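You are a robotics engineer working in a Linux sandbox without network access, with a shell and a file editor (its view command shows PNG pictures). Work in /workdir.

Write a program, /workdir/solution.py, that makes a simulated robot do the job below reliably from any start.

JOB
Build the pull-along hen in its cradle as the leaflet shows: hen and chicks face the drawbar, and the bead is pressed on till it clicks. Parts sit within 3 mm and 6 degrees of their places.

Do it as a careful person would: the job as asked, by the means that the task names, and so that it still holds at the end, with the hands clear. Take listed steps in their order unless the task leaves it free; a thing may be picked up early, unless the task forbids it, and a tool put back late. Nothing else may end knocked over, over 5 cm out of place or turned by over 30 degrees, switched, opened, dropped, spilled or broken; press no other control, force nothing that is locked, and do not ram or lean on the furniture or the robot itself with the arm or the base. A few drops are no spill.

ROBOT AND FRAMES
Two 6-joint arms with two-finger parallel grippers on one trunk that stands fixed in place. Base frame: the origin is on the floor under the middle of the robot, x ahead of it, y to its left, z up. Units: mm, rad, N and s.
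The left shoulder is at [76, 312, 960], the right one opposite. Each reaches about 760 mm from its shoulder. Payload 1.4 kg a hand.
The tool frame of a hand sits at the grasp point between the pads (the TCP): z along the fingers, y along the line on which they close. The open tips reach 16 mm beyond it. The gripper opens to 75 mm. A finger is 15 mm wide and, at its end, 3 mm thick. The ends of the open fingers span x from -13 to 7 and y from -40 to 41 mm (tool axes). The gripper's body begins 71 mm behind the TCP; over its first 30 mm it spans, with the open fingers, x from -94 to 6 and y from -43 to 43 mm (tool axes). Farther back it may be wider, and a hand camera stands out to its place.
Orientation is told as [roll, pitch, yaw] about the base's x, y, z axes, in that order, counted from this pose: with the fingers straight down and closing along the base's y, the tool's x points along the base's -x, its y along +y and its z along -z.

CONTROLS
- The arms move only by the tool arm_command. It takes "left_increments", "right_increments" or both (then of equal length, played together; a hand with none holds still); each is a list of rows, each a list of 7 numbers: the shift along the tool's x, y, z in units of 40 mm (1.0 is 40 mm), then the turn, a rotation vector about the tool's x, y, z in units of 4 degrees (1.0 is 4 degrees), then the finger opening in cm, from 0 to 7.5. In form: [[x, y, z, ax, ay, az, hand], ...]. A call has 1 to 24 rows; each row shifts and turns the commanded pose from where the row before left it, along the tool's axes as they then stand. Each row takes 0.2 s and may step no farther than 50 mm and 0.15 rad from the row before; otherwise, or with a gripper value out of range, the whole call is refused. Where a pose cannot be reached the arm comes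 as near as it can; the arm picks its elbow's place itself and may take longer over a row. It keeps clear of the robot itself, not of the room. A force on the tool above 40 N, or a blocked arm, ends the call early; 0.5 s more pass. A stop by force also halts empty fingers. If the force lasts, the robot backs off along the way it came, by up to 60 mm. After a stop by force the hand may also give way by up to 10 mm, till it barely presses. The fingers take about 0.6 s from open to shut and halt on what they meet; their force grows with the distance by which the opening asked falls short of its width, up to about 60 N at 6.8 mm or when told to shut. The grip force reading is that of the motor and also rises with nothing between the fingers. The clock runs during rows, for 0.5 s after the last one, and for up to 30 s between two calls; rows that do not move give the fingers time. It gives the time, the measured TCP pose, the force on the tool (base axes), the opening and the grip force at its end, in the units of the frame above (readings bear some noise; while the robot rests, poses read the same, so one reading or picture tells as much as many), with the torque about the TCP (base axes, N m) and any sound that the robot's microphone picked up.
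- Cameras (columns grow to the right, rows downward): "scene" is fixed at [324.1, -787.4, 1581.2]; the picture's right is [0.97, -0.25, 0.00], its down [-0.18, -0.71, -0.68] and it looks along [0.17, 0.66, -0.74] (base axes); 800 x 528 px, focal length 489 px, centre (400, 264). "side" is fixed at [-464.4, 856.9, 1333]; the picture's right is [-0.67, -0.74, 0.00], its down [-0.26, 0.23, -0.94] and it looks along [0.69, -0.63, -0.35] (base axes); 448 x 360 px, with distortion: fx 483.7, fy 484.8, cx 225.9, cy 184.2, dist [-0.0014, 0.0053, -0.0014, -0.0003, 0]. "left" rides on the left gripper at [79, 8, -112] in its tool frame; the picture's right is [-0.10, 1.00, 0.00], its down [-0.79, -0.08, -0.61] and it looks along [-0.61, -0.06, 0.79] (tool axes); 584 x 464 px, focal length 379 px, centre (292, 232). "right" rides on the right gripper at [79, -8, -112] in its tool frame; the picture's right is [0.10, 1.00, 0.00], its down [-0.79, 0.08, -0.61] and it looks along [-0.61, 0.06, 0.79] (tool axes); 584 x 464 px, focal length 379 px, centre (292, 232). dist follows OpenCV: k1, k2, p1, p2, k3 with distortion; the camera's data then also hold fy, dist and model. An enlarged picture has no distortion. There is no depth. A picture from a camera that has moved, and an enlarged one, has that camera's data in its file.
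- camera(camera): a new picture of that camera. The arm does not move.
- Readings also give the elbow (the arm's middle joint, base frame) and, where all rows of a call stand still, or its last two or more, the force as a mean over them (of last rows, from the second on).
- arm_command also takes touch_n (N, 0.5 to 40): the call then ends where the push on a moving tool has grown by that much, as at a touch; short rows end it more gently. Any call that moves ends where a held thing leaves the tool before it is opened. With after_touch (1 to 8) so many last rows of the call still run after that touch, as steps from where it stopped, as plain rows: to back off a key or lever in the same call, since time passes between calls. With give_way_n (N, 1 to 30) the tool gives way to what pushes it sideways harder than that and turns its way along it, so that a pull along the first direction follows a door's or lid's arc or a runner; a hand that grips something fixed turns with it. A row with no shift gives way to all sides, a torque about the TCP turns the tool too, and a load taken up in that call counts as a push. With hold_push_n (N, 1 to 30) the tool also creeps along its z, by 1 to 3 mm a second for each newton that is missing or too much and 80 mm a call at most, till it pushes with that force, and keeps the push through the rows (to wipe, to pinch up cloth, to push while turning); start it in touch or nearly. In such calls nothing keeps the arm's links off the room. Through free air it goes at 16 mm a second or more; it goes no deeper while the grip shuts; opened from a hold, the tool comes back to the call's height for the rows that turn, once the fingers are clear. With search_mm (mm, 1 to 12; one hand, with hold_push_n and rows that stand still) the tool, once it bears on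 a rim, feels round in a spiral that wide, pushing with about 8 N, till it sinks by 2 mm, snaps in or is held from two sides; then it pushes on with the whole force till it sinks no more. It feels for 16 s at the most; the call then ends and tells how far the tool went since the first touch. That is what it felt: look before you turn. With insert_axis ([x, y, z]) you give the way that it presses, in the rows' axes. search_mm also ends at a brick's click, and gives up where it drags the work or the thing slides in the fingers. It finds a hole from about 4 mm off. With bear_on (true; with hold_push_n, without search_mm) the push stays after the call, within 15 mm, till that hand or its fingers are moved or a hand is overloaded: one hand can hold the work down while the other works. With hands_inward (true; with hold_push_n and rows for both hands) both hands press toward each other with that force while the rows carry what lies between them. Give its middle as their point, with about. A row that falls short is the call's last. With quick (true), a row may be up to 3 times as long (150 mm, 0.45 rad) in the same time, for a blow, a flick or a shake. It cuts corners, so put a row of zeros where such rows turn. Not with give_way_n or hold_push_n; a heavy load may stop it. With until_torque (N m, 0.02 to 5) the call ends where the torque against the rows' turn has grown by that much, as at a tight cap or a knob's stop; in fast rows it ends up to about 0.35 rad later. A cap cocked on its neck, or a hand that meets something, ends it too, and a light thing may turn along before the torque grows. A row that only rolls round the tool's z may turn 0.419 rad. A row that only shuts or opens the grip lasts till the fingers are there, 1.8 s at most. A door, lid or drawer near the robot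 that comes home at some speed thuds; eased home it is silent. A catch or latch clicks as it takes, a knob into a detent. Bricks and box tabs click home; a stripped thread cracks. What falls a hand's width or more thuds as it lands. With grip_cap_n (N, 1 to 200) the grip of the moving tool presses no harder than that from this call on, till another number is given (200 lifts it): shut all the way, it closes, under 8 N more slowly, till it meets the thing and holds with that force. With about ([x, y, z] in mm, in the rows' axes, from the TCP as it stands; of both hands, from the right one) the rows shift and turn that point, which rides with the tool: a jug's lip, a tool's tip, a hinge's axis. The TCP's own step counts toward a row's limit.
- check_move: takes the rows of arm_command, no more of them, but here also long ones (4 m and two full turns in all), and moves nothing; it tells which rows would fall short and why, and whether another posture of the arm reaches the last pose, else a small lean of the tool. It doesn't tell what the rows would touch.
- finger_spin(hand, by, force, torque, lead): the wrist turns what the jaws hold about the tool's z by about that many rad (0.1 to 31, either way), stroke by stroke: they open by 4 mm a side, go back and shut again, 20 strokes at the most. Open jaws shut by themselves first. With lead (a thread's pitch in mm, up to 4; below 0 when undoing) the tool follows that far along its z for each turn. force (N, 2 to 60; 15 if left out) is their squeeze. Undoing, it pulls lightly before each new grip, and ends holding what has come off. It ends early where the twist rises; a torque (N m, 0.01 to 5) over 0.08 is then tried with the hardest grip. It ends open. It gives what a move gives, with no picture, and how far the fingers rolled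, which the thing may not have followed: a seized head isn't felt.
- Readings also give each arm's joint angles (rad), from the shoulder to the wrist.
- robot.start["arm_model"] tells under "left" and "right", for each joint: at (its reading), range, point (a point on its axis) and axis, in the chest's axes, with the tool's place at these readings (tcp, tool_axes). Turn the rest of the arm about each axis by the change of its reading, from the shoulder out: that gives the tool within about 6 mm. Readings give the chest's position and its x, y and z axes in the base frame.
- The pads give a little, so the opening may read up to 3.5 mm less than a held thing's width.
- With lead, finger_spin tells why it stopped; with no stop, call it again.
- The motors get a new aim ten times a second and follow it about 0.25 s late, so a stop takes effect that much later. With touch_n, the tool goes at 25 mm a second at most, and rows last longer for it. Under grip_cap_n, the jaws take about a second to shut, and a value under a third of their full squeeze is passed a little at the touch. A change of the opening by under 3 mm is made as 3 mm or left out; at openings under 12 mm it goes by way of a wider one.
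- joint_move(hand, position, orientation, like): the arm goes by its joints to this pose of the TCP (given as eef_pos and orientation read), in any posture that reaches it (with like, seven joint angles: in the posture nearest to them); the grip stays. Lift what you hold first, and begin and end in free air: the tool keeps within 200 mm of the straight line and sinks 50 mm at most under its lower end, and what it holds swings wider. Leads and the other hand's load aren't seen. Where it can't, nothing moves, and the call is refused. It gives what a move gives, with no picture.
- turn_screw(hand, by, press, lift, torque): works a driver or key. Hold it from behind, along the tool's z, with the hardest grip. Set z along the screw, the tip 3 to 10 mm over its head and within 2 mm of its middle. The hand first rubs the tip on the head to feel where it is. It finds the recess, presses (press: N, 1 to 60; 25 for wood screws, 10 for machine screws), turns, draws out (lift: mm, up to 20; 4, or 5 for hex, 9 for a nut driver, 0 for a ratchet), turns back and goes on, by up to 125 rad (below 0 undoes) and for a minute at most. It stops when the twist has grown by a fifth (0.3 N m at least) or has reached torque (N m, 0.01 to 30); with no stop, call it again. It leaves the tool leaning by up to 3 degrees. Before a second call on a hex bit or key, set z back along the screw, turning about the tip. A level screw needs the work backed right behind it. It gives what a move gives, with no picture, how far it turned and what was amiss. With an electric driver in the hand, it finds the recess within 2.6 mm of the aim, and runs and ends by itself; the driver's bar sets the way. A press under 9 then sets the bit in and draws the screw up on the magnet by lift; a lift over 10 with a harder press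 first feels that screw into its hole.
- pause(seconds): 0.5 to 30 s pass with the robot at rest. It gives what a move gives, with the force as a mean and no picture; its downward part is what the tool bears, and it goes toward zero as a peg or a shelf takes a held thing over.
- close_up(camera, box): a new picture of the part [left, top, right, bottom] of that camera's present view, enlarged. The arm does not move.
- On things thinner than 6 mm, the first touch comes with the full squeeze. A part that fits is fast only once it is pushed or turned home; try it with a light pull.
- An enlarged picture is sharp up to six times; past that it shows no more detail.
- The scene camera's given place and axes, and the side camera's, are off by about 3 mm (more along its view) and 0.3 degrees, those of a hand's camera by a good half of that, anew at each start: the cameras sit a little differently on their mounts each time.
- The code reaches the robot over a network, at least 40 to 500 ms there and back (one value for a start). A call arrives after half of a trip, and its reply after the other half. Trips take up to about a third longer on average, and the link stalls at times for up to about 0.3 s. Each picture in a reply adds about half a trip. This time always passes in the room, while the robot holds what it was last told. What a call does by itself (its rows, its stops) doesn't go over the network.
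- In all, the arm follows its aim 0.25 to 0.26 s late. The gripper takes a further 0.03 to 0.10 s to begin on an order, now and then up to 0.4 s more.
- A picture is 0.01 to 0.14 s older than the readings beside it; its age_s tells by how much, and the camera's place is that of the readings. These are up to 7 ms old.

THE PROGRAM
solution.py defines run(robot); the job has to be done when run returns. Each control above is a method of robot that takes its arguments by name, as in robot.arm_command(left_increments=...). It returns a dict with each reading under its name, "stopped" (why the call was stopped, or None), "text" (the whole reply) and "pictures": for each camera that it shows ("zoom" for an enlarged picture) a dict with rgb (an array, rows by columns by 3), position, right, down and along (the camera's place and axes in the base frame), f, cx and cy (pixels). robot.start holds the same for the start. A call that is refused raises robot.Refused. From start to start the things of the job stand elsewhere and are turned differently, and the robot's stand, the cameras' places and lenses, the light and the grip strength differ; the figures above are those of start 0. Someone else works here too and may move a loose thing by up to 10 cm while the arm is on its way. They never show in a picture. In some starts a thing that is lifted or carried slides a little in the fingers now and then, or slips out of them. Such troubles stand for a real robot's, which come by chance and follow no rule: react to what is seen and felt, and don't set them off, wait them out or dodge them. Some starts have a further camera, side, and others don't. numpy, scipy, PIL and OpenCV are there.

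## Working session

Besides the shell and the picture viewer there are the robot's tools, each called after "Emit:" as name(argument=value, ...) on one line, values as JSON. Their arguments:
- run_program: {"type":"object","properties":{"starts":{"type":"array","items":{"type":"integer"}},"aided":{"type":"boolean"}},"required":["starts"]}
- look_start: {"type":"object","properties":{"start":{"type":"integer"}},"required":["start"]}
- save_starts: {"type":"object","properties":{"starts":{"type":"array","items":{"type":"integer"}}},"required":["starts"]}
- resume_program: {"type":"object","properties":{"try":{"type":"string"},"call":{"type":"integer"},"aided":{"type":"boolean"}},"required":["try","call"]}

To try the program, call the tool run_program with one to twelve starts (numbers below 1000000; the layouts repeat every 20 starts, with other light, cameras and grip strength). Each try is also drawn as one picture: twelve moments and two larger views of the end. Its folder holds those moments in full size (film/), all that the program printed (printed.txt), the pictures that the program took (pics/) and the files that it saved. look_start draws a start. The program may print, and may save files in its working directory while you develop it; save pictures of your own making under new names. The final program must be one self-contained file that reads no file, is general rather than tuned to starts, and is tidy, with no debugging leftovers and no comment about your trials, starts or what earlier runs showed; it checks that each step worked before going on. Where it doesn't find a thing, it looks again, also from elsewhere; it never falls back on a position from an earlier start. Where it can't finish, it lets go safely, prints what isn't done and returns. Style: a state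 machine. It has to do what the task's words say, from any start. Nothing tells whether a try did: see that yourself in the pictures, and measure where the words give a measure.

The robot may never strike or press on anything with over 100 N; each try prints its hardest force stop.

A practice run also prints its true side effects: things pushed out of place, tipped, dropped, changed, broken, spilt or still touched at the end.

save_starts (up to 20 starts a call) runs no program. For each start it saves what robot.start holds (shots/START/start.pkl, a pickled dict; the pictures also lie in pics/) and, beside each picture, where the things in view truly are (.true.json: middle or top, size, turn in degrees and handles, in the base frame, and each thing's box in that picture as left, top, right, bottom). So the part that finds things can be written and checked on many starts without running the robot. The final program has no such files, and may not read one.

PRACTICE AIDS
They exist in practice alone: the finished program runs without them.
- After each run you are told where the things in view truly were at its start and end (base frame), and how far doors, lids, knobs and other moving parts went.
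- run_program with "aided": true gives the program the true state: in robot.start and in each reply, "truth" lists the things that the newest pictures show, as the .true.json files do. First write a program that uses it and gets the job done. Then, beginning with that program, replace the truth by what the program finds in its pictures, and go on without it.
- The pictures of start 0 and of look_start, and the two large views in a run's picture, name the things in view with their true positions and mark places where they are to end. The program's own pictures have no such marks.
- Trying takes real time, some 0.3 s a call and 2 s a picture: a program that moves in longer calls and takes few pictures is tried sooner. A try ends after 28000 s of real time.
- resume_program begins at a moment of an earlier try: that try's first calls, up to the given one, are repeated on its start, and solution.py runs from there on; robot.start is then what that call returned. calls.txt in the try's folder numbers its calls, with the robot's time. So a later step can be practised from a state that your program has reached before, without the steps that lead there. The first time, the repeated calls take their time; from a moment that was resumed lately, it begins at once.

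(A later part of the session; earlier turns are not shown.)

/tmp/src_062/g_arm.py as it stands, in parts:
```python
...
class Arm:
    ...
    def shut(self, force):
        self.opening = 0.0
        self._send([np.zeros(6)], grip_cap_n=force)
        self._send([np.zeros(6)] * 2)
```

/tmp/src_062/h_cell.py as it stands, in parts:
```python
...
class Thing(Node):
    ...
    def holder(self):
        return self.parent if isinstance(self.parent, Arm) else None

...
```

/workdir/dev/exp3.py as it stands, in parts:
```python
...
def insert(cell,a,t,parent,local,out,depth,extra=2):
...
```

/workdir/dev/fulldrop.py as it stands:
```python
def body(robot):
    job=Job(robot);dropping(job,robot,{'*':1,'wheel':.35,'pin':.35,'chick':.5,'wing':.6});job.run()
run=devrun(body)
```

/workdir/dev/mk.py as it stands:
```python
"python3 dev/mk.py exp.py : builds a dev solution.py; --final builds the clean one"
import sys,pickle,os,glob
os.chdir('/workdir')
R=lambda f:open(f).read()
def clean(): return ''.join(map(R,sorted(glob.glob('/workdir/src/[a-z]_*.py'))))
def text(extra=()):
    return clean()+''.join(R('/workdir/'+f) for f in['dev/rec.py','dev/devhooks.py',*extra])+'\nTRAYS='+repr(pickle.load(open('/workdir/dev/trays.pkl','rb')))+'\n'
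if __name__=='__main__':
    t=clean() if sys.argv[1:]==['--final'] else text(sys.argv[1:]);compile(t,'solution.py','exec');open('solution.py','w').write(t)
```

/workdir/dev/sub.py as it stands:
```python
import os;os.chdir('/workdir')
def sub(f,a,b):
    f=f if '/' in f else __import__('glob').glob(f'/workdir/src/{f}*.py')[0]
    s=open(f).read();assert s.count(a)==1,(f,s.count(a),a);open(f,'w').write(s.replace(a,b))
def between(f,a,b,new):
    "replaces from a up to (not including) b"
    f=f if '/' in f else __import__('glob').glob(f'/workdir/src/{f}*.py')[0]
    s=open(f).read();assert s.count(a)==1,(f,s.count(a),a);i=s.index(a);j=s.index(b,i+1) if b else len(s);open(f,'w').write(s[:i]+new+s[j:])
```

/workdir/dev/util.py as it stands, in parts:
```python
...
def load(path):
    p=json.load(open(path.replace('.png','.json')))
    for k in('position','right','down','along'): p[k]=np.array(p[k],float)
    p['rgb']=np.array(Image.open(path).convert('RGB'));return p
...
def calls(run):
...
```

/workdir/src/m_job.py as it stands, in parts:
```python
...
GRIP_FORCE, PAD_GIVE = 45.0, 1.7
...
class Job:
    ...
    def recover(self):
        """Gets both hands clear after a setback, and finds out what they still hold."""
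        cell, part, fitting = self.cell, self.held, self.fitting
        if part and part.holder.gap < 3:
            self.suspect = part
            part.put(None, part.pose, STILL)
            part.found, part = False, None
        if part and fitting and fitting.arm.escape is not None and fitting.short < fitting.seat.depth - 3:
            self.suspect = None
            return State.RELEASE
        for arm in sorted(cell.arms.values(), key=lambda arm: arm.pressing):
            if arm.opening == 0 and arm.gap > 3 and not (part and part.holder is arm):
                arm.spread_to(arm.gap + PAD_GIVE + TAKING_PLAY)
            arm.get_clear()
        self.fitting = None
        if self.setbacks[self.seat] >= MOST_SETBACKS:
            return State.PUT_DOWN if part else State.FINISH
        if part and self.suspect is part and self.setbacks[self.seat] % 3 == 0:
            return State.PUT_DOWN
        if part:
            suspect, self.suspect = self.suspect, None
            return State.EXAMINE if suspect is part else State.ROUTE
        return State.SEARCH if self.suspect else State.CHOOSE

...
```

```bash
cd /workdir && cat dev/dr.py; for r in 058 059; do grep -h "TRUE DROP" runs/${r}_*/log.txt | wc -l; grep "TRUE FAILED" runs/${r}_*/log.txt; done; sed -n 1,190p src/k_travel.py
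```

```text
"dr.py RUN: compact story of the drops"
import sys,glob,re
for d in sorted(glob.glob(f'/workdir/runs/{sys.argv[1]}*')):
    print(d.split('/')[-1]);last=None;seat=None;line=[]
    def flush():
        out=[]
        for k,x in line:
            if out and out[-1][1]==x: out[-1][2]+=1
            else: out.append([k,x,1])
        if out: print(f' [{seat}] '+' | '.join(f"{k} {x}"+(f' x{n}' if n>1 else '') for k,x,n in out)[:int(sys.argv[2]) if len(sys.argv)>2 else 420]+(' ..FAIL' if out[-1][1]=='FAIL' else ' ..ok'))
        line.clear()
    for l in open(d+'/log.txt').read().split('\n'):
        m=re.match(r'== (\w+) \[(.*)\] call (\d+) pic (\d+)',l)
        if m:
            last=m
            if m[2]!=seat: flush();seat=m[2]
            if m[1] in('slide','put_down'): line.append((m[3],m[1].upper()))
        elif l.startswith('TRUE DROP'): line.append((last[3],'drop'+re.sub(r'[. ]+',' ',l[l.index('['):l.index(']')+1])))
        elif l.startswith('TRUE FOUND'): line.append(('','found'+re.sub(r'[. ]+',' ',l[l.index('['):l.index(']')+1])))
        elif l.startswith('TRUE FAILED'): line.append(('','FAIL'))
        elif re.match(r'[A-Z_]+: ',l) and 'in practice' not in l: line.append((last[3],re.sub(r'the \w+ (is |was )?','',l)[:42]))
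    flush()
49
runs/058_start40/log.txt:TRUE FAILED rear right linchpin
runs/058_start40/log.txt:TRUE FAILED rear left linchpin
runs/058_start40/log.txt:TRUE FAILED front right linchpin
runs/058_start40/log.txt:TRUE FAILED front left linchpin
runs/058_start40/log.txt:TRUE FAILED drawbar
runs/058_start40/log.txt:TRUE FAILED hen
runs/058_start40/log.txt:TRUE FAILED first chick
runs/058_start40/log.txt:TRUE FAILED second chick
runs/058_start40/log.txt:TRUE FAILED third chick
runs/058_start41/log.txt:TRUE FAILED rear left linchpin
runs/058_start41/log.txt:TRUE FAILED front left linchpin
runs/058_start41/log.txt:TRUE FAILED right wing
runs/058_start41/log.txt:TRUE FAILED left wing
runs/058_start41/log.txt:TRUE FAILED blue feather
runs/058_start41/log.txt:TRUE FAILED orange feather
runs/058_start41/log.txt:TRUE FAILED teal feather
runs/058_start42/log.txt:TRUE FAILED rear right linchpin
runs/058_start42/log.txt:TRUE FAILED front right linchpin
runs/058_start42/log.txt:TRUE FAILED drawbar
runs/058_start42/log.txt:TRUE FAILED right wing
runs/058_start42/log.txt:TRUE FAILED left wing
runs/058_start42/log.txt:TRUE FAILED blue feather
runs/058_start42/log.txt:TRUE FAILED orange feather
runs/058_start42/log.txt:TRUE FAILED teal feather
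runs/058_start43/log.txt:TRUE FAILED drawbar
runs/058_start43/log.txt:TRUE FAILED hen
runs/058_start43/log.txt:TRUE FAILED second chick
runs/058_start44/log.txt:TRUE FAILED front right wheel
runs/058_start44/log.txt:TRUE FAILED bead
runs/058_start44/log.txt:TRUE FAILED hen
runs/058_start45/log.txt:TRUE FAILED rear right wheel
runs/058_start45/log.txt:TRUE FAILED bead
runs/058_start45/log.txt:TRUE FAILED hen
runs/058_start45/log.txt:TRUE FAILED first chick
runs/058_start45/log.txt:TRUE FAILED third chick
20
runs/059_start41/log.txt:TRUE FAILED hen
runs/059_start42/log.txt:TRUE FAILED bead
runs/059_start42/log.txt:TRUE FAILED blue feather
runs/059_start42/log.txt:TRUE FAILED comb


# ---------------------------------------------------------------- travelling

TRAVEL_ROOM, AMPLE_ROOM, ELBOW_ROOM = 14.0, 30.0, 45.0
JOINT_LEVERS = np.array([480.0, 480.0, 350.0, 230.0, 180.0, 100.0])


class Space:
    """The room that an arm, with its load, has among the things and beside the other arm."""

    def __init__(self, cell, arm):
        self.arm, other = arm, arm.other
        load = cell.riding_on(arm)[1:]
        self.load = np.concatenate([place(t.local, t.shape.sparse) for t in load] + [np.zeros((0, 3))])
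        self.obstacles = cell.obstacles(load, hand_bodies(other.pose, other.gap))
        self.other_hand, self.other_limbs = hand_balls(other.pose, other.gap), limb_balls(other, other.q)

    def room(self, postures):
        """The tool's pose and the least clearance in each posture. The arms' bulky parts need more."""
        tools = np.array([self.arm.pose_at(q) for q in postures])
        hand, limbs = hand_balls(tools, np.full(len(tools), self.arm.gap)), np.array([limb_balls(self.arm, q) for q in postures])
        laden = np.concatenate([hand, [np.c_[place(T, self.load), np.ones(len(self.load))] for T in tools]], 1)
        balls = np.concatenate([laden, limbs], 1)
        bulky = np.min([between_balls(balls, self.other_limbs), between_balls(limbs, self.other_hand),
                        between_balls(hand[:, PALM], self.other_hand[PALM])], 0)
        return tools, np.min([self.obstacles.clearance(balls, AMPLE_ROOM), between_balls(laden, self.other_hand[PALM]),
                              bulky - BULK_ROOM + TRAVEL_ROOM, room_at_trunk(laden)], 0)


def detours(arm, q):
    """Postures that lead away from things."""
    tool = arm.pose_at(q)
    inward = unit((arm.chain.foot - tool[:3, 3]) * [1, 1, 0])
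    poses = [shifted(tool @ frame(-back * Z), up * Z + near * inward)
             for back, up, near in ((0, 40, 0), (0, 80, 0), (0, 140, 0), (45, 0, 0), (90, 0, 0), (40, 50, 0),
                                    (50, 110, 0), (0, 50, 40), (0, 100, 80), (0, 15, 70), (0, 25, 10), (20, 0, 20))]
    postures, room = arm.reach(np.array(poses))
    return [*postures[room > 2], *(q - [0, lift, 0, 0, 0, 0] for lift in (0.15, 0.35))]


def find_way(space, start, goal, thrift=1.0):
    """Postures that lead from one to the other with room to spare, and the room at each."""
    ends, end_room = space.room([start, goal])

    def spare(postures):
        tools, room = space.room(postures)
        near_ends = end_room + 0.12 / thrift * strides(tools[:, None], ends) - 0.6 * thrift
        return room, room >= np.minimum(TRAVEL_ROOM / thrift, near_ends.min(1))

    random = np.random.default_rng(int(thrift))
    scattered = (start + (goal - start) * random.random((40, 1)) + random.normal(0, 0.25, (40, 6))
                 - [0, 0.3, 0, 0, 0, 0]).clip(JOINT_RANGE[:, 0] + 0.1, JOINT_RANGE[:, 1] - 0.1)
    vias = np.array([*detours(space.arm, start), *detours(space.arm, goal), *scattered])
    nodes = np.vstack([start, goal, vias[spare(vias)[1] & (vias[:, 2] > ELBOW_ZERO + 2 * LEAST_BEND)]])
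    cost, legs = cdist(nodes * JOINT_LEVERS, nodes * JOINT_LEVERS) + 30, {}
    while True:
        total, before = dijkstra(cost, indices=0, return_predecessors=True)
        if np.isinf(total[1]):
            return find_way(space, start, goal, thrift + 1) if thrift < 3 else None
        route = [1]
        while route[0]:
            route.insert(0, before[route[0]])
        steps = list(zip(route, route[1:]))
        for a, b in (step for step in steps if step not in legs):
            postures = np.linspace(nodes[a], nodes[b], int(cost[a, b] / 16) + 2)[1:]
            room, enough = spare(postures)
            if not enough.all():
                cost[a, b] = cost[b, a] = np.inf
                break
            legs[a, b] = postures, room
        else:
            return [np.concatenate(part) for part in zip(*(legs[step] for step in steps))]


def follow(arm, postures, room, short):
    """Drives along a way, the slower the less room there is, and stops short of its end."""
    tools = np.array([arm.read] + [arm.chain.tool(q) for q in postures])
    rows = np.cumsum(strides(tools[1:], tools[:-1]) / np.clip(1.5 * room, 10, 45)).astype(int)
    far = np.nonzero(strides(tools[1:], tools[-1]) >= short)[0]
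    if len(far):
        kept = np.append(np.nonzero(np.diff(rows[:far[-1] + 1]))[0], far[-1])
        arm.drive(tools[kept + 1], pace=48)
        arm.idle_force = max(arm.idle_force, arm.force)


def park(cell, arm):
    way = find_way(Space(cell, arm), arm.q, PARKED)
    if way is None:
        raise Setback(f"the {arm.side} arm has no way back")
    follow(arm, *way, 0)


def travel(cell, arm, goal, short=0.0):
    """Takes an arm to a tool pose. An idle arm that is in the way is parked first."""
    posture, room = arm.solve(goal)
    if room < -1:
        raise Setback(f"the {arm.side} arm cannot reach")
    other = arm.other
    idle = len(cell.riding_on(other)) == 1 and other.escape is None and np.abs(other.q - PARKED).max() > 0.1
    crowded = idle and between_balls(arm_balls(arm, goal, arm.gap), arm_balls(other, other.pose, other.gap)) < ELBOW_ROOM
    way = None if crowded else find_way(Space(cell, arm), arm.q, posture)
    if way is None and idle:
        park(cell, other)
        way = find_way(Space(cell, arm), arm.q, posture)
    if way is None:
        raise Impasse(f"the {arm.side} arm has no clear way")
    follow(arm, *way, short)


def set_opening(cell, arm, opening):
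    """Opens or shuts an empty hand, after drawing it back from whatever the fingers would meet."""
    if abs(arm.opening - opening) < 1:
        return
    other = arm.other
    obstacles, gaps = cell.obstacles(extra=hand_bodies(other.pose, other.gap)), np.linspace(arm.gap, opening, 12)
    for q in (arm.q, *detours(arm, arm.q)):
        if obstacles.clearance(hand_balls(np.array([arm.pose_at(q)] * len(gaps)), gaps)).min() > 4:
            if q is not arm.q:
                travel(cell, arm, arm.pose_at(q))
            break
    arm.spread_to(opening)


# ---------------------------------------------------------------- choosing viewpoints

def looking(eye, target):
    return frame(eye, tool_axes(target - eye, -Z + 1e-3 * X))


def in_sight(cell, eye, target, things, unseen):
    """How well some things near a point show from an eye, 0 to 1."""
    lens = dict(rgb=np.zeros((64, 64, 3)), f=32 * np.linalg.norm(target - eye) / (0.7 * WINDOW), cx=32, cy=32)
    view = View(lens, looking(eye, target))
    owners, bodies = cell.bodies()
    everything = Drawing(view, bodies, [i for i, owner in enumerate(owners) if owner is not unseen])
    merit = 1.0
    for thing in things:
        group = [i for i, owner in enumerate(owners) if owner in cell.riding_on(thing)]
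        shown = np.isin(everything.owners[everything.face], group).sum()
        merit *= shown / max(np.count_nonzero(Drawing(view, bodies, group).face), 1)
    return merit


def onlookers(cell, target, things):
    """The fixed cameras that have a fair view of some things near a point."""
    return [name for name, camera in cell.cameras.items() if camera.parent is None and camera.covers(target)
            and in_sight(cell, camera.pose[:3, 3], target, things, None) > 0.35]


def crossing(rays, across):
    """How far rays are from running along any of some directions, 0 to 1."""
    return np.prod([np.linalg.norm(np.cross(rays, unit(a)), axis=-1) for a in across], 0) * np.ones(len(rays))


def viewpoint(cell, arm, target, things, across, distances, work):
    """A tool pose, clear of the other tool's poses, from which things near a point show well; and how well."""
    random, count = np.random.default_rng(0), 6000
    mount = cell.cameras[arm.side].local
    aside = np.c_[random.uniform(-20, -8, count), random.uniform(-10, 10, count), np.zeros(count)] * DEGREE
    turns = Rotation.random(count, random_state=0)
    eyes = frames(target - turns.apply(Z) * random.uniform(*distances, (count, 1)),
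                  (turns * Rotation.from_rotvec(aside)).as_matrix())
    tools = eyes @ inv(mount)
    effort = strain(arm, tools) + np.linalg.norm((arm.reach(tools)[0] - arm.q) * JOINT_LEVERS, axis=1) / 900
    far = np.linalg.norm(eyes[:, :3, 3] - target, axis=1)
    rays = unit(eyes[:, :3, 3] - target)
    hoped = crossing(rays, across) * np.exp(-effort / 12) * (distances[0] / far) ** 0.4 * (rays[:, 2] > 0.12)
    hoped *= tools[:, 2, 3] > TABLE + 2 * max((t.shape.radius for t in cell.things if t.kind in PINCHES and not t.known), default=0)
    other = np.vstack([arm_balls(arm.other, T, arm.other.gap) for T in (arm.other.pose, *work)])
    space, best = Space(cell, arm), (None, 0.0)
    for _ in range(90):
        k = hoped.argmax()
        if hoped[k] <= best[1]:
            break
        if (between_balls(arm_balls(arm, tools[k], WIDE_OPEN), other) > ELBOW_ROOM + 5
                and space.room([arm.reach(tools[k])[0]])[1][0] > 25):
            merit = hoped[k] * in_sight(cell, eyes[k, :3, 3], target, things, arm)
            best = max(best, (tools[k], merit), key=lambda pair: pair[1])
            hoped[rays @ rays[k] > np.cos(12 * DEGREE)] = 0
        hoped[k] = 0
    return best


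def post_observer(cell, arm, target, things, across=(), distances=(200, 400), work=()):
    """Takes an idle arm to where its camera sees things well, and tells whether there is such a place."""
    goal, merit = viewpoint(cell, arm, target, things, across, distances, work)
    if merit > 0.05:
        set_opening(cell, arm, WIDE_OPEN)
        travel(cell, arm, goal)
```

```bash
cd /workdir && python3 - <<'EOF'
import pickle,glob
for d in sorted(glob.glob('runs/0[3-6]*')):
    try: L=pickle.load(open(d+'/calls.pkl','rb'))
    except Exception: continue
    for i,c in enumerate(L):
        n,kw,r=c[:3]
        if isinstance(r,dict) and 'left the tool' in str(r.get('stopped')):
            h='left' if 'left hand' in r['stopped'] else 'right'
            print(d[5:],i,c[3],[ (x[2].get(h+'_finger_gap')) for x in L[i-1:i+4] if x[0]=='arm_command'],r[h+'_eef_pos'])
EOF
```

```text
036_start11 611 grasp hen [32.0, 0.0, 0.0, 42.5] [584.4, -489.2, 844.4]
036_start11 626 grasp hen [32.0, 0.0, 0.0, 63.7] [581.6, -487.3, 846.0]
040_start24 167 approach blue feather [0.0, 75.0] [635.1, -238.3, 955.7]
043_start15 621 approach hen [32.0, 0.0] [675.3, -499.0, 965.6]
044_start15 15 approach hen [32.0, 0.0] [674.3, -498.4, 964.0]
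046_start15 14 grasp hen [0.0] [686.3, -459.7, 855.2]
056_start20 32 approach rear right wheel [0.0, 65.7] [493.4, 58.0, 866.7]
056_start20 847 reach teal feather [0.0, 75.0] [403.8, -150.3, 831.5]
056_start34 632 approach hen [48.2, 0.0] [646.6, -261.5, 928.9]
058_start44 291 grasp front right wheel [53.2, 18.5, 16.8, 14.7, 13.6] [434.3, 17.1, 847.5]
060_start107 835 approach orange feather [19.9, 0.0, 74.9, 74.9] [628.5, -215.5, 969.4]
060_start110 190 grasp front left wheel [53.5, 24.1, 0.0, 0.0] [644.0, 158.3, 807.4]
062_start115 578 approach hen [48.3, 9.2, 0.0, 0.0, 0.0] [672.5, -400.8, 1028.6]
062_start122 211 approach front left wheel [0.0, 74.9, 74.9] [654.8, 161.1, 872.6]
062_start123 532 approach bead [0.0, 74.8, 74.8] [459.5, 109.1, 793.0]
```

```bash
cd /workdir && cat > /tmp/e3.py <<'EOF'
import sys;sys.path.insert(0,'/workdir/dev')
from sub import *
sub('m_','''        if part and part.holder.gap < 3:
''','''        if part:
            part.holder.shut(GRIP_FORCE)
        if part and part.holder.gap < 3:
''')
EOF
python3 /tmp/e3.py && python3 dev/mk.py dev/base.py dev/drop.py dev/fulldrop.py
```

```text
(no output)
```

Emit:
run_program(starts=[46,47,48,49,51,52,53,55])

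```text
start 46: the program ran to its end; ended at 3870 s after 2231 calls; force stops 0; side effects: none; picture: runs/063_start46/film.png
truly, at the start (base frame, mm): red wheel middle [561.0, 314.0, 773.0], turned -72.0 degrees; walnut linchpin middle [482.0, 315.0, 763.0], turned -72.0 degrees; red wheel middle [590.0, 225.0, 773.0], turned -72.0 degrees; walnut linchpin middle [497.0, 270.0, 763.0], turned -72.0 degrees; red wheel middle [628.0, 335.0, 773.0], turned -72.0 degrees; walnut linchpin middle [511.0, 224.0, 763.0], turned -72.0 degrees; red wheel middle [656.0, 246.0, 773.0], turned -72.0 degrees; walnut linchpin middle [526.0, 178.0, 763.0], turned -72.0 degrees; walnut drawbar middle [374.0, 319.0, 745.0], turned -94.0 degrees; wooden hen middle [712.0, -474.0, 816.0], turned -89.0 degrees; walnut wing middle [562.0, -474.0, 764.0], turned -89.0 degrees; walnut wing middle [564.0, -550.0, 764.0], turned -89.0 degrees; red comb middle [561.0, -408.0, 768.0], turned -89.0 degrees; teal tail feather middle [636.0, -401.0, 786.0], turned -89.0 degrees; orange tail feather middle [637.0, -474.0, 784.0], turned -89.0 degrees; blue tail feather middle [639.0, -548.0, 776.0], turned -89.0 degrees
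truly, at the end (base frame, mm): red wheel middle [508.0, -208.0, 785.0], turned -90.0 degrees; walnut linchpin middle [488.0, 8.0, 790.0], turned -78.0 degrees; red wheel middle [590.0, -208.0, 785.0], turned -90.0 degrees; walnut linchpin middle [612.0, 8.0, 790.0], turned -66.0 degrees; red wheel middle [591.0, 8.0, 785.0], turned -90.0 degrees; walnut linchpin middle [487.0, -208.0, 791.0], turned -128.0 degrees; red wheel middle [508.0, 8.0, 785.0], turned -90.0 degrees; walnut linchpin middle [611.0, -208.0, 792.0], turned -162.0 degrees; walnut drawbar middle [550.0, 74.0, 802.0], turned -90.0 degrees; wooden hen middle [550.0, -26.0, 850.0], turned -90.0 degrees; walnut wing middle [565.0, -31.0, 843.0], turned -90.0 degrees; walnut wing middle [748.0, -10.0, 745.0], turned 82.0 degrees; red comb middle [703.0, -30.0, 745.0], turned 5.0 degrees; teal tail feather middle [550.0, -44.0, 898.0], turned -90.0 degrees; orange tail feather middle [549.0, -68.0, 896.0], turned -90.0 degrees; blue tail feather middle [549.0, -91.0, 888.0], turned -90.0 degrees

start 47: the program ran to its end; ended at 3332 s after 1959 calls; force stops 0; side effects: none; picture: runs/063_start47/film.png
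truly, at the start (base frame, mm): red wheel middle [545.0, 254.0, 773.0], turned -86.0 degrees; walnut linchpin middle [469.0, 274.0, 763.0], turned -86.0 degrees; red wheel middle [552.0, 160.0, 773.0], turned -86.0 degrees; walnut linchpin middle [472.0, 226.0, 763.0], turned -86.0 degrees; red wheel middle [615.0, 258.0, 773.0], turned -86.0 degrees; walnut linchpin middle [475.0, 178.0, 763.0], turned -86.0 degrees; red wheel middle [621.0, 165.0, 773.0], turned -86.0 degrees; walnut linchpin middle [478.0, 130.0, 763.0], turned -86.0 degrees; walnut drawbar middle [386.0, 309.0, 745.0], turned -70.0 degrees; wooden hen middle [626.0, -484.0, 816.0], turned -89.0 degrees; walnut wing middle [476.0, -482.0, 764.0], turned -89.0 degrees; walnut wing middle [477.0, -558.0, 764.0], turned -89.0 degrees; red comb middle [475.0, -416.0, 768.0], turned -89.0 degrees; teal tail feather middle [550.0, -410.0, 786.0], turned -89.0 degrees; orange tail feather middle [551.0, -483.0, 784.0], turned -89.0 degrees; blue tail feather middle [552.0, -557.0, 776.0], turned -89.0 degrees
truly, at the end (base frame, mm): red wheel middle [505.0, -207.0, 785.0], turned -91.0 degrees; walnut linchpin middle [489.0, 9.0, 790.0], turned 43.0 degrees; red wheel middle [590.0, -208.0, 785.0], turned 89.0 degrees; walnut linchpin middle [613.0, 8.0, 791.0], turned -78.0 degrees; red wheel middle [592.0, 8.0, 785.0], turned -91.0 degrees; walnut linchpin middle [487.0, -207.0, 790.0], turned -135.0 degrees; red wheel middle [507.0, 9.0, 785.0], turned -91.0 degrees; walnut linchpin middle [611.0, -208.0, 792.0], turned -135.0 degrees; walnut drawbar middle [551.0, 75.0, 802.0], turned -89.0 degrees; wooden hen middle [551.0, -27.0, 850.0], turned -91.0 degrees; walnut wing middle [567.0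, -31.0, 843.0], turned -90.0 degrees; walnut wing middle [534.0, -31.0, 843.0], turned -89.0 degrees; red comb middle [709.0, -29.0, 745.0], turned 93.0 degrees; teal tail feather middle [550.0, -45.0, 898.0], turned -91.0 degrees; orange tail feather middle [550.0, -68.0, 896.0], turned -91.0 degrees; blue tail feather middle [550.0, -93.0, 888.0], turned -91.0 degrees

start 48: the program ran to its end; ended at 3119 s after 1834 calls; force stops 0; side effects: toy feather2 on the floor; picture: runs/063_start48/film.png
truly, at the start (base frame, mm): red wheel middle [647.0, 275.0, 773.0], turned -76.0 degrees; walnut linchpin middle [568.0, 281.0, 763.0], turned -76.0 degrees; red wheel middle [670.0, 184.0, 773.0], turned -76.0 degrees; walnut linchpin middle [580.0, 234.0, 763.0], turned -76.0 degrees; red wheel middle [715.0, 292.0, 773.0], turned -76.0 degrees; walnut linchpin middle [591.0, 188.0, 763.0], turned -76.0 degrees; red wheel middle [738.0, 201.0, 773.0], turned -76.0 degrees; walnut linchpin middle [603.0, 141.0, 763.0], turned -76.0 degrees; walnut drawbar middle [462.0, 343.0, 745.0], turned -121.0 degrees; wooden hen middle [597.0, -393.0, 816.0], turned -83.0 degrees; walnut wing middle [448.0, -408.0, 764.0], turned -83.0 degrees; walnut wing middle [457.0, -483.0, 764.0], turned -83.0 degrees; red comb middle [440.0, -342.0, 768.0], turned -83.0 degrees; teal tail feather middle [514.0, -328.0, 786.0], turned -83.0 degrees; orange tail feather middle [523.0, -400.0, 784.0], turned -83.0 degrees; blue tail feather middle [531.0, -474.0, 776.0], turned -83.0 degrees
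truly, at the end (base frame, mm): red wheel middle [509.0, -209.0, 785.0], turned -90.0 degrees; walnut linchpin middle [612.0, 7.0, 790.0], turned -71.0 degrees; red wheel middle [592.0, -209.0, 785.0], turned -90.0 degrees; walnut linchpin middle [488.0, -209.0, 790.0], turned -78.0 degrees; red wheel middle [590.0, 7.0, 785.0], turned -90.0 degrees; walnut linchpin middle [612.0, -208.0, 791.0], turned -103.0 degrees; red wheel middle [508.0, 7.0, 785.0], turned -90.0 degrees; walnut linchpin middle [487.0, 7.0, 791.0], turned -144.0 degrees; walnut drawbar middle [549.0, 73.0, 802.0], turned -90.0 degrees; wooden hen middle [549.0, -28.0, 850.0], turned -91.0 degrees; walnut wing middle [565.0, -32.0, 843.0], turned -91.0 degrees; walnut wing middle [533.0, -31.0, 843.0], turned -90.0 degrees; red comb middle [608.0, -239.0, 745.0], turned -149.0 degrees; teal tail feather middle [300.0, 321.0, 8.0], turned 137.0 degrees; orange tail feather middle [549.0, -69.0, 896.0], turned -91.0 degrees; blue tail feather middle [645.0, -194.0, 745.0], turned 37.0 degrees

start 49: the program ran to its end; ended at 2950 s after 1875 calls; force stops 0; side effects: none; picture: runs/063_start49/film.png
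truly, at the start (base frame, mm): red wheel middle [610.0, 265.0, 773.0], turned -88.0 degrees; walnut linchpin middle [534.0, 287.0, 763.0], turned -88.0 degrees; red wheel middle [613.0, 171.0, 773.0], turned -88.0 degrees; walnut linchpin middle [536.0, 239.0, 763.0], turned -88.0 degrees; red wheel middle [680.0, 267.0, 773.0], turned -88.0 degrees; walnut linchpin middle [537.0, 191.0, 763.0], turned -88.0 degrees; red wheel middle [683.0, 173.0, 773.0], turned -88.0 degrees; walnut linchpin middle [539.0, 143.0, 763.0], turned -88.0 degrees; walnut drawbar middle [454.0, 188.0, 745.0], turned -87.0 degrees; wooden hen middle [601.0, -450.0, 816.0], turned -92.0 degrees; walnut wing middle [451.0, -443.0, 764.0], turned -92.0 degrees; walnut wing middle [448.0, -519.0, 764.0], turned -92.0 degrees; red comb middle [453.0, -377.0, 768.0], turned -92.0 degrees; teal tail feather middle [528.0, -373.0, 786.0], turned -92.0 degrees; orange tail feather middle [526.0, -446.0, 784.0], turned -92.0 degrees; blue tail feather middle [523.0, -520.0, 776.0], turned -92.0 degrees
truly, at the end (base frame, mm): red wheel middle [510.0, -208.0, 785.0], turned -90.0 degrees; walnut linchpin middle [488.0, 8.0, 790.0], turned -90.0 degrees; red wheel middle [592.0, -208.0, 785.0], turned -90.0 degrees; walnut linchpin middle [612.0, 8.0, 790.0], turned -76.0 degrees; red wheel middle [591.0, 8.0, 785.0], turned -90.0 degrees; walnut linchpin middle [489.0, -208.0, 791.0], turned -155.0 degrees; red wheel middle [509.0, 9.0, 785.0], turned -90.0 degrees; walnut linchpin middle [613.0, -208.0, 791.0], turned -125.0 degrees; walnut drawbar middle [550.0, 75.0, 802.0], turned -90.0 degrees; wooden hen middle [550.0, -26.0, 850.0], turned -90.0 degrees; walnut wing middle [566.0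, -30.0, 843.0], turned -90.0 degrees; walnut wing middle [534.0, -30.0, 843.0], turned -90.0 degrees; red comb middle [550.0, 6.0, 924.0], turned 90.0 degrees; teal tail feather middle [550.0, -45.0, 898.0], turned -90.0 degrees; orange tail feather middle [550.0, -68.0, 896.0], turned -90.0 degrees; blue tail feather middle [550.0, -92.0, 888.0], turned -90.0 degrees

start 51: the program ran to its end; ended at 1972 s after 1180 calls; force stops 0; side effects: toy chick0 on the floor; picture: runs/063_start51/film.png
truly, at the start (base frame, mm): red wheel middle [634.0, 327.0, 773.0], turned -97.0 degrees; walnut linchpin middle [563.0, 361.0, 763.0], turned -97.0 degrees; red wheel middle [623.0, 234.0, 773.0], turned -97.0 degrees; walnut linchpin middle [557.0, 313.0, 763.0], turned -97.0 degrees; red wheel middle [704.0, 318.0, 773.0], turned -97.0 degrees; walnut linchpin middle [551.0, 266.0, 763.0], turned -97.0 degrees; red wheel middle [692.0, 225.0, 773.0], turned -97.0 degrees; walnut linchpin middle [545.0, 218.0, 763.0], turned -97.0 degrees; walnut drawbar middle [474.0, 223.0, 745.0], turned -76.0 degrees; wooden hen middle [612.0, -488.0, 816.0], turned -100.0 degrees; walnut wing middle [465.0, -458.0, 764.0], turned -100.0 degrees; walnut wing middle [451.0, -533.0, 764.0], turned -100.0 degrees; red comb middle [477.0, -393.0, 768.0], turned -100.0 degrees; teal tail feather middle [552.0, -401.0, 786.0], turned -100.0 degrees; orange tail feather middle [539.0, -473.0, 784.0], turned -100.0 degrees; blue tail feather middle [525.0, -546.0, 776.0], turned -100.0 degrees
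truly, at the end (base frame, mm): red wheel middle [508.0, -208.0, 785.0], turned -90.0 degrees; walnut linchpin middle [612.0, -208.0, 791.0], turned -68.0 degrees; red wheel middle [591.0, -208.0, 785.0], turned -90.0 degrees; walnut linchpin middle [488.0, 8.0, 791.0], turned -101.0 degrees; red wheel middle [508.0, 9.0, 785.0], turned -90.0 degrees; walnut linchpin middle [612.0, 8.0, 790.0], turned -90.0 degrees; red wheel middle [592.0, 8.0, 785.0], turned -90.0 degrees; walnut linchpin middle [487.0, -207.0, 790.0], turned -155.0 degrees; walnut drawbar middle [550.0, 75.0, 802.0], turned -90.0 degrees; wooden hen middle [684.0, 25.0, 765.0], turned -176.0 degrees; walnut wing middle [465.0, -458.0, 764.0], turned -100.0 degrees; walnut wing middle [451.0, -533.0, 764.0], turned -100.0 degrees; red comb middle [477.0, -393.0, 768.0], turned -100.0 degrees; teal tail feather middle [552.0, -401.0, 786.0], turned -100.0 degrees; orange tail feather middle [539.0, -473.0, 784.0], turned -100.0 degrees; blue tail feather middle [525.0, -546.0, 776.0], turned -100.0 degrees

start 52: the program ran to its end; ended at 2366 s after 1180 calls; force stops 0; side effects: none; picture: runs/063_start52/film.png
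truly, at the start (base frame, mm): red wheel middle [648.0, 319.0, 773.0], turned -104.0 degrees; walnut linchpin middle [581.0, 361.0, 763.0], turned -104.0 degrees; red wheel middle [626.0, 228.0, 773.0], turned -104.0 degrees; walnut linchpin middle [570.0, 315.0, 763.0], turned -104.0 degrees; red wheel middle [716.0, 303.0, 773.0], turned -104.0 degrees; walnut linchpin middle [558.0, 268.0, 763.0], turned -104.0 degrees; red wheel middle [694.0, 211.0, 773.0], turned -104.0 degrees; walnut linchpin middle [547.0, 221.0, 763.0], turned -104.0 degrees; walnut drawbar middle [469.0, 340.0, 745.0], turned -99.0 degrees; wooden hen middle [614.0, -511.0, 816.0], turned -115.0 degrees; walnut wing middle [479.0, -444.0, 764.0], turned -115.0 degrees; walnut wing middle [447.0, -513.0, 764.0], turned -115.0 degrees; red comb middle [507.0, -385.0, 768.0], turned -115.0 degrees; teal tail feather middle [578.0, -411.0, 786.0], turned -115.0 degrees; orange tail feather middle [546.0, -477.0, 784.0], turned -115.0 degrees; blue tail feather middle [515.0, -544.0, 776.0], turned -115.0 degrees
truly, at the end (base frame, mm): red wheel middle [591.0, 8.0, 785.0], turned -90.0 degrees; walnut linchpin middle [635.0, 239.0, 765.0], turned -155.0 degrees; red wheel middle [510.0, -209.0, 785.0], turned -90.0 degrees; walnut linchpin middle [612.0, 8.0, 791.0], turned -104.0 degrees; red wheel middle [508.0, 8.0, 785.0], turned -90.0 degrees; walnut linchpin middle [613.0, -208.0, 790.0], turned -79.0 degrees; red wheel middle [592.0, -208.0, 785.0], turned -90.0 degrees; walnut linchpin middle [488.0, 7.0, 790.0], turned -102.0 degrees; walnut drawbar middle [518.0, 294.0, 745.0], turned -109.0 degrees; wooden hen middle [816.0, -447.0, 764.0], turned 7.0 degrees; walnut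 wing middle [479.0, -444.0, 764.0], turned -115.0 degrees; walnut wing middle [447.0, -513.0, 764.0], turned -115.0 degrees; red comb middle [507.0, -385.0, 768.0], turned -115.0 degrees; teal tail feather middle [578.0, -411.0, 786.0], turned -115.0 degrees; orange tail feather middle [547.0, -477.0, 784.0], turned -115.0 degrees; blue tail feather middle [515.0, -545.0, 776.0], turned -115.0 degrees

start 53: the program ran to its end; ended at 3128 s after 1884 calls; force stops 0; side effects: none; picture: runs/063_start53/film.png
truly, at the start (base frame, mm): red wheel middle [600.0, 257.0, 773.0], turned -83.0 degrees; walnut linchpin middle [522.0, 273.0, 763.0], turned -83.0 degrees; red wheel middle [611.0, 164.0, 773.0], turned -83.0 degrees; walnut linchpin middle [528.0, 225.0, 763.0], turned -83.0 degrees; red wheel middle [669.0, 266.0, 773.0], turned -83.0 degrees; walnut linchpin middle [534.0, 177.0, 763.0], turned -83.0 degrees; red wheel middle [681.0, 173.0, 773.0], turned -83.0 degrees; walnut linchpin middle [540.0, 130.0, 763.0], turned -83.0 degrees; walnut drawbar middle [418.0, 251.0, 745.0], turned -98.0 degrees; wooden hen middle [635.0, -426.0, 816.0], turned -78.0 degrees; walnut wing middle [488.0, -454.0, 764.0], turned -78.0 degrees; walnut wing middle [504.0, -529.0, 764.0], turned -78.0 degrees; red comb middle [474.0, -390.0, 768.0], turned -78.0 degrees; teal tail feather middle [546.0, -368.0, 786.0], turned -78.0 degrees; orange tail feather middle [562.0, -440.0, 784.0], turned -78.0 degrees; blue tail feather middle [577.0, -512.0, 776.0], turned -78.0 degrees
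truly, at the end (base frame, mm): red wheel middle [509.0, -207.0, 785.0], turned -90.0 degrees; walnut linchpin middle [613.0, 9.0, 791.0], turned -77.0 degrees; red wheel middle [591.0, -208.0, 785.0], turned -90.0 degrees; walnut linchpin middle [489.0, 8.0, 790.0], turned -77.0 degrees; red wheel middle [592.0, 8.0, 785.0], turned -90.0 degrees; walnut linchpin middle [488.0, -207.0, 790.0], turned -167.0 degrees; red wheel middle [509.0, 9.0, 785.0], turned -90.0 degrees; walnut linchpin middle [612.0, -208.0, 790.0], turned -131.0 degrees; walnut drawbar middle [551.0, 74.0, 802.0], turned -90.0 degrees; wooden hen middle [551.0, -27.0, 850.0], turned -90.0 degrees; walnut wing middle [566.0, -31.0, 843.0], turned -90.0 degrees; walnut wing middle [535.0, -31.0, 843.0], turned -91.0 degrees; red comb middle [551.0, 6.0, 924.0], turned -90.0 degrees; teal tail feather middle [550.0, -45.0, 898.0], turned -90.0 degrees; orange tail feather middle [550.0, -68.0, 896.0], turned -90.0 degrees; blue tail feather middle [550.0, -92.0, 888.0], turned -90.0 degrees

start 55: the program ran to its end; ended at 1906 s after 1144 calls; force stops 0; side effects: none; picture: runs/063_start55/film.png
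truly, at the start (base frame, mm): red wheel middle [574.0, 273.0, 773.0], turned -102.0 degrees; walnut linchpin middle [505.0, 313.0, 763.0], turned -102.0 degrees; red wheel middle [554.0, 181.0, 773.0], turned -102.0 degrees; walnut linchpin middle [495.0, 266.0, 763.0], turned -102.0 degrees; red wheel middle [642.0, 259.0, 773.0], turned -102.0 degrees; walnut linchpin middle [485.0, 219.0, 763.0], turned -102.0 degrees; red wheel middle [623.0, 167.0, 773.0], turned -102.0 degrees; walnut linchpin middle [475.0, 172.0, 763.0], turned -102.0 degrees; walnut drawbar middle [405.0, 300.0, 745.0], turned -88.0 degrees; wooden hen middle [717.0, -459.0, 816.0], turned -95.0 degrees; walnut wing middle [568.0, -442.0, 764.0], turned -95.0 degrees; walnut wing middle [561.0, -518.0, 764.0], turned -95.0 degrees; red comb middle [574.0, -376.0, 768.0], turned -95.0 degrees; teal tail feather middle [649.0, -377.0, 786.0], turned -95.0 degrees; orange tail feather middle [642.0, -450.0, 784.0], turned -95.0 degrees; blue tail feather middle [635.0, -524.0, 776.0], turned -95.0 degrees
truly, at the end (base frame, mm): red wheel middle [509.0, 7.0, 785.0], turned 90.0 degrees; walnut linchpin middle [612.0, 7.0, 790.0], turned -103.0 degrees; red wheel middle [508.0, -209.0, 785.0], turned -90.0 degrees; walnut linchpin middle [488.0, 7.0, 790.0], turned -102.0 degrees; red wheel middle [591.0, 7.0, 785.0], turned -90.0 degrees; walnut linchpin middle [487.0, -209.0, 790.0], turned -156.0 degrees; red wheel middle [591.0, -209.0, 785.0], turned -90.0 degrees; walnut linchpin middle [611.0, -209.0, 790.0], turned -155.0 degrees; walnut drawbar middle [550.0, 74.0, 802.0], turned -90.0 degrees; wooden hen middle [675.0, -50.0, 764.0], turned -36.0 degrees; walnut wing middle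 [568.0, -442.0, 764.0], turned -95.0 degrees; walnut wing middle [561.0, -518.0, 764.0], turned -95.0 degrees; red comb middle [574.0, -376.0, 768.0], turned -95.0 degrees; teal tail feather middle [649.0, -377.0, 786.0], turned -95.0 degrees; orange tail feather middle [642.0, -450.0, 784.0], turned -95.0 degrees; blue tail feather middle [635.0, -524.0, 776.0], turned -95.0 degrees
```

```bash
cd /workdir; grep -h "TRUE DROP" runs/063_*/log.txt | wc -l; python3 dev/dr.py 063 520
```

```text
79
063_start46
 [front left wheel] 235 drop[638 182 819 ] |  found[702 253 756 ] ..ok
 [rear right linchpin] 318 drop[ 610 -186 838 ] |  found[ 638 -183 748 ] ..ok
 [drawbar] 664 drop[537 102 857 ] |  found[515 137 755 ] | 683 SLIDE |  found[443 175 745 ] ..ok
 [bead] 764 drop[522 68 861 ] |  found[505 73 754 ] ..ok
 [hen] 861 drop[ 685 -363 938 ] |  found[ 706 -462 832 ] ..ok
 [left wing] 1056 drop[ 600 -102 962 ] |  found[734 -59 746 ] | 1077 SLIDE |  found[746 -10 746 ] | 1100 SLIDE |  found[747 7 745 ] | 1123 SLIDE |  found[748 -28 746 ] | 1147 SLIDE |  found[746 -5 746 ] | 1173 SLIDE |  found[748 23 745 ] | 1197 SLIDE |  found[748 -17 747 ] | 1219 SLIDE |  found[747 -10 746 ] |  FAIL ..FAIL
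 [blue feather] 1280 drop[ 559 -119 945 ] |  found[ 622 -134 755 ] ..ok
 [orange feather] 1395 drop[ 518 -290 858 ] |  found[ 563 -327 744 ] ..ok
 [teal feather] 1517 drop[ 567 -258 874 ] |  found[ 564 -314 745 ] | 1636 CHECK: not where it was |  found[405 -62 746 ] ..ok
 [comb] 1743 drop[635 -93 980 ] |  found[ 733 -132 746 ] | 1762 SLIDE |  found[708 -70 748 ] | 1784 SLIDE | 1784 SLIDE: arm was stopped: stopped in row 3 ( |  found[708 -69 748 ] | 1815 SLIDE |  found[701 -29 746 ] | 1838 SLIDE | 1838 SLIDE: arm was stopped: stopped in row 8 ( |  found[701 -29 746 ] | 1859 SLIDE | 1859 SLIDE: arm was stopped: stopped in row 8 ( |  FAIL ..FAIL
 [first chick] 1880 drop[ 537 -384 849 ] |  found[ 416 -444 746 ] ..ok
 [second chick] 2005 drop[ 503 -447 839 ] |  found[ 372 -519 747 ] ..ok
 [third chick] 2123 drop[ 540 -240 885 ] |  found[ 532 -327 760 ] ..ok
063_start47
 [rear right wheel] 31 drop[489 54 844 ] |  found[584 197 770 ] ..ok
 [front left wheel] 322 CHECK: left wheel does not sit well ..ok
 [front left linchpin] 575 drop[483 33 860 ] |  found[494 72 746 ] ..ok
 [drawbar] 670 drop[430 281 798 ] |  found[407 297 745 ] ..ok
 [bead] 747 drop[465 147 806 ] |  found[355 135 752 ] ..ok
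 [hen] 833 drop[ 630 -410 897 ] |  found[ 633 -352 765 ] ..ok
 [left wing] 1044 drop[ 506 -480 858 ] |  found[ 521 -521 769 ] ..ok
 [blue feather] 1169 drop[ 576 -127 942 ] |  found[ 616 -163 743 ] ..ok
 [orange feather] 1268 drop[ 553 -380 933 ] |  found[ 672 -331 746 ] ..ok
 [teal feather] 1368 drop[ 544 -303 908 ] |  found[ 605 -420 768 ] | 1400 SLIDE | 1400 SLIDE: arm was stopped: too near the robot |  found[ 552 -388 768 ] ..ok
 [comb] 1505 drop[ 626 -119 977 ] |  found[711 5 747 ] | 1523 SLIDE |  found[713 -9 747 ] | 1545 SLIDE |  found[722 5 746 ] | 1572 SLIDE |  found[716 -29 746 ] | 1597 SLIDE |  found[721 4 746 ] | 1617 SLIDE |  found[715 -34 746 ] | 1643 SLIDE |  found[718 -5 746 ] | 1668 SLIDE |  found[711 -29 746 ] |  FAIL ..FAIL
 [first chick] 1707 drop[ 445 -374 843 ] |  found[ 449 -414 770 ] ..ok
 [third chick] 1835 drop[ 561 -258 865 ] |  found[ 547 -358 758 ] | 1873 PUT_DOWN |  found[415 -23 747 ] ..ok
063_start48
 [front left linchpin] 531 drop[536 122 838 ] |  found[719 -74 756 ] | 574 SLIDE |  found[ 757 -109 754 ] | 604 GRASP: not held as planned | 615 REACH: not where it was |  found[616 137 764 ] ..ok
 [drawbar] 824 drop[610 158 886 ] |  found[591 201 763 ] | 843 REACH: arm cannot reach | 846 SLIDE |  found[461 166 745 ] ..ok
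 [bead] 931 drop[450 72 819 ] |  found[430 78 751 ] ..ok
 [hen] 1013 drop[618 -78 990 ] |  found[ 604 -110 789 ] ..ok
 [right wing] 1102 drop[ 457 -317 836 ] |  found[ 411 -280 746 ] ..ok
 [left wing] 1232 drop[ 492 -254 873 ] |  found[ 496 -273 758 ] ..ok
 [blue feather] 1341 drop[ 587 -148 956 ] |  found[ 652 -260 744 ] | 1365 SLIDE |  found[ 639 -212 744 ] | 1400 SLIDE |  found[ 644 -194 744 ] | 1420 SLIDE | 1420 SLIDE: lies out of reach | 1420 SLIDE | 1420 SLIDE: lies out of reach | 1420 SLIDE | 1420 SLIDE: lies out of reach |  FAIL ..FAIL
 [orange feather] 1433 drop[ 555 -356 859 ] |  found[ 538 -341 768 ] | 1451 REACH: not where it was |  found[ 551 -416 767 ] ..ok
 [teal feather] 1548 drop[334 -19 865 ] | 1553 SEARCH: nowhere to be seen x2 |  FAIL ..FAIL
 [comb] 1623 drop[ 587 -185 913 ] |  found[ 606 -240 747 ] | 1639 SLIDE | 1639 SLIDE: lies out of reach | 1639 SLIDE | 1639 SLIDE: lies out of reach | 1639 SLIDE | 1639 SLIDE: lies out of reach | 1639 SLIDE | 1639 SLIDE: lies out of reach |  FAIL ..FAIL
 [second chick] 1686 drop[ 578 -267 892 ] |  found[ 598 -348 770 ] ..ok
063_start49
 [rear right wheel] 90 ENTER: does not go in ..ok
 [drawbar] 566 drop[520 136 835 ] |  found[482 176 745 ] ..ok
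 [bead] 641 drop[481 78 816 ] |  found[496 113 753 ] | 712 RELEASE: did not click ..ok
 [hen] 757 drop[570 -11 947 ] |  found[569 -24 824 ] ..ok
 [right wing] 838 drop[ 445 -241 834 ] |  found[ 484 -168 746 ] ..ok
 [left wing] 997 drop[480 -65 884 ] |  found[467 -41 746 ] ..ok
 [blue feather] 1108 drop[ 587 -425 865 ] |  found[ 535 -433 768 ] | 1158 GRASP: not held as planned x2 ..ok
 [orange feather] 1247 drop[447 -60 900 ] |  found[447 -16 745 ] ..ok
 [teal feather] 1350 drop[413 -86 832 ] |  found[396 -99 748 ] ..ok
 [comb] 1446 drop[ 591 -238 894 ] |  found[ 641 -307 745 ] ..ok
 [first chick] 1560 drop[ 555 -142 879 ] |  found[ 654 -154 747 ] ..ok
 [third chick] 1695 drop[ 429 -498 816 ] |  found[ 442 -498 770 ] ..ok
063_start51
 [rear right wheel] 31 APPROACH: arm was stopped: stopped in row  |  found[571 115 754 ] ..ok
 [rear right linchpin] 294 drop[ 545 -136 904 ] |  found[ 737 -238 745 ] ..ok
 [drawbar] 656 drop[527 147 835 ] |  found[491 200 745 ] | 677 REACH: not where it was |  found[437 147 745 ] ..ok
 [bead] 755 drop[484 167 815 ] |  found[441 221 752 ] ..ok
 [hen] 832 drop[572 -13 950 ] |  found[680 -84 766 ] | 852 SLIDE |  found[679 -53 767 ] | 874 SLIDE |  found[684 -15 767 ] | 897 SLIDE |  found[676 -65 766 ] | 920 SLIDE |  found[673 -46 764 ] | 940 SLIDE |  found[680 -27 764 ] | 963 SLIDE |  found[686 -6 764 ] | 985 SLIDE |  found[680 23 764 ] |  FAIL ..FAIL
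 [third chick] 1098 drop[ 530 -242 877 ] | 1103 SEARCH: nowhere to be seen x2 |  FAIL ..FAIL
063_start52
 [rear right linchpin] 241 drop[ 483 -203 857 ] |  found[ 428 -271 746 ] ..ok
 [rear left linchpin] 373 drop[633 190 827 ] | 379 SEARCH: nowhere to be seen x2 |  FAIL ..FAIL
 [drawbar] 644 drop[567 269 832 ] |  found[515 299 745 ] | 669 GRASP: hand has met something x7 |  FAIL ..FAIL
 [hen] 744 drop[ 678 -346 1003 ] |  found[ 782 -336 764 ] | 764 SLIDE |  found[ 818 -439 764 ] | 787 SLIDE | 787 SLIDE: lies out of reach | 787 SLIDE | 787 SLIDE: lies out of reach | 787 SLIDE | 787 SLIDE: lies out of reach |  FAIL ..FAIL
 [first chick] 801 drop[ 416 -459 906 ] |  found[ 411 -483 770 ] | 908 ENTER: does not go in x2 ..ok
 [third chick] 1075 drop[ 547 -251 857 ] |  found[ 463 -270 745 ] ..ok
063_start53
 [rear right wheel] 31 drop[570 -71 922 ] |  found[666 -36 753 ] | 51 SLIDE |  found[672 39 753 ] ..ok
 [rear left wheel] 174 drop[610 206 860 ] |  found[598 259 772 ] ..ok
 [rear left linchpin] 397 drop[ 472 -203 860 ] |  found[479 7 746 ] ..ok
 [drawbar] 646 drop[530 124 855 ] |  found[466 185 746 ] ..ok
 [bead] 719 drop[515 69 860 ] |  found[454 27 753 ] | 744 GRASP: not held as planned | 752 REACH: not where it was |  found[496 115 752 ] | 768 SLIDE |  found[494 146 752 ] | 811 APPROACH: arm was stopped: stopped in row  | 815 SEARCH: nowhere to be seen |  FAIL ..FAIL
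 [hen] 858 drop[ 627 -348 937 ] |  found[ 724 -398 764 ] ..ok
 [right wing] 959 drop[ 429 -184 835 ] |  found[ 400 -150 747 ] ..ok
 [blue feather] 1174 drop[ 422 -125 832 ] |  found[ 443 -155 745 ] ..ok
 [orange feather] 1277 drop[ 547 -256 898 ] |  found[ 528 -481 767 ] ..ok
 [teal feather] 1372 drop[ 473 -278 839 ] |  found[ 471 -339 750 ] ..ok
 [comb] 1502 drop[556 -3 957 ] |  found[ 645 -239 746 ] | 1543 SLIDE |  found[ 627 -281 746 ] ..ok
 [second chick] 1701 drop[ 524 -295 864 ] |  found[ 502 -358 794 ] ..ok
 [third chick] 1782 drop[ 563 -412 881 ] |  found[ 566 -480 769 ] ..ok
063_start55
 [front right wheel] 156 drop[647 42 807 ] |  found[623 74 752 ] ..ok
 [front left wheel] 261 drop[446 3 820 ] |  found[444 -66 768 ] ..ok
 [drawbar] 619 drop[539 99 854 ] |  found[529 118 775 ] ..ok
 [bead] 695 drop[530 64 857 ] |  found[502 82 750 ] ..ok
 [hen] 779 drop[ 657 -239 975 ] |  found[ 735 -210 768 ] | 799 SLIDE | 799 SLIDE: arm was stopped: too near the robot |  found[ 729 -152 766 ] | 823 SLIDE |  found[704 -31 763 ] | 846 SLIDE |  found[699 58 763 ] | 869 SLIDE |  found[706 -41 763 ] | 891 SLIDE |  found[702 62 763 ] | 913 SLIDE |  found[675 -52 763 ] |  FAIL ..FAIL
 [first chick] 948 drop[ 554 -185 865 ] |  found[ 555 -234 828 ] ..ok
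 [second chick] 1022 drop[ 554 -193 879 ] |  found[ 636 -148 746 ] | 1043 SLIDE |  found[ 623 -113 746 ] | 1063 SLIDE | 1063 SLIDE: lies out of reach | 1063 SLIDE | 1063 SLIDE: lies out of reach | 1063 SLIDE | 1063 SLIDE: lies out of reach |  FAIL ..FAIL
 [third chick] 1079 drop[ 552 -447 858 ] |  found[ 518 -499 793 ] ..ok
```

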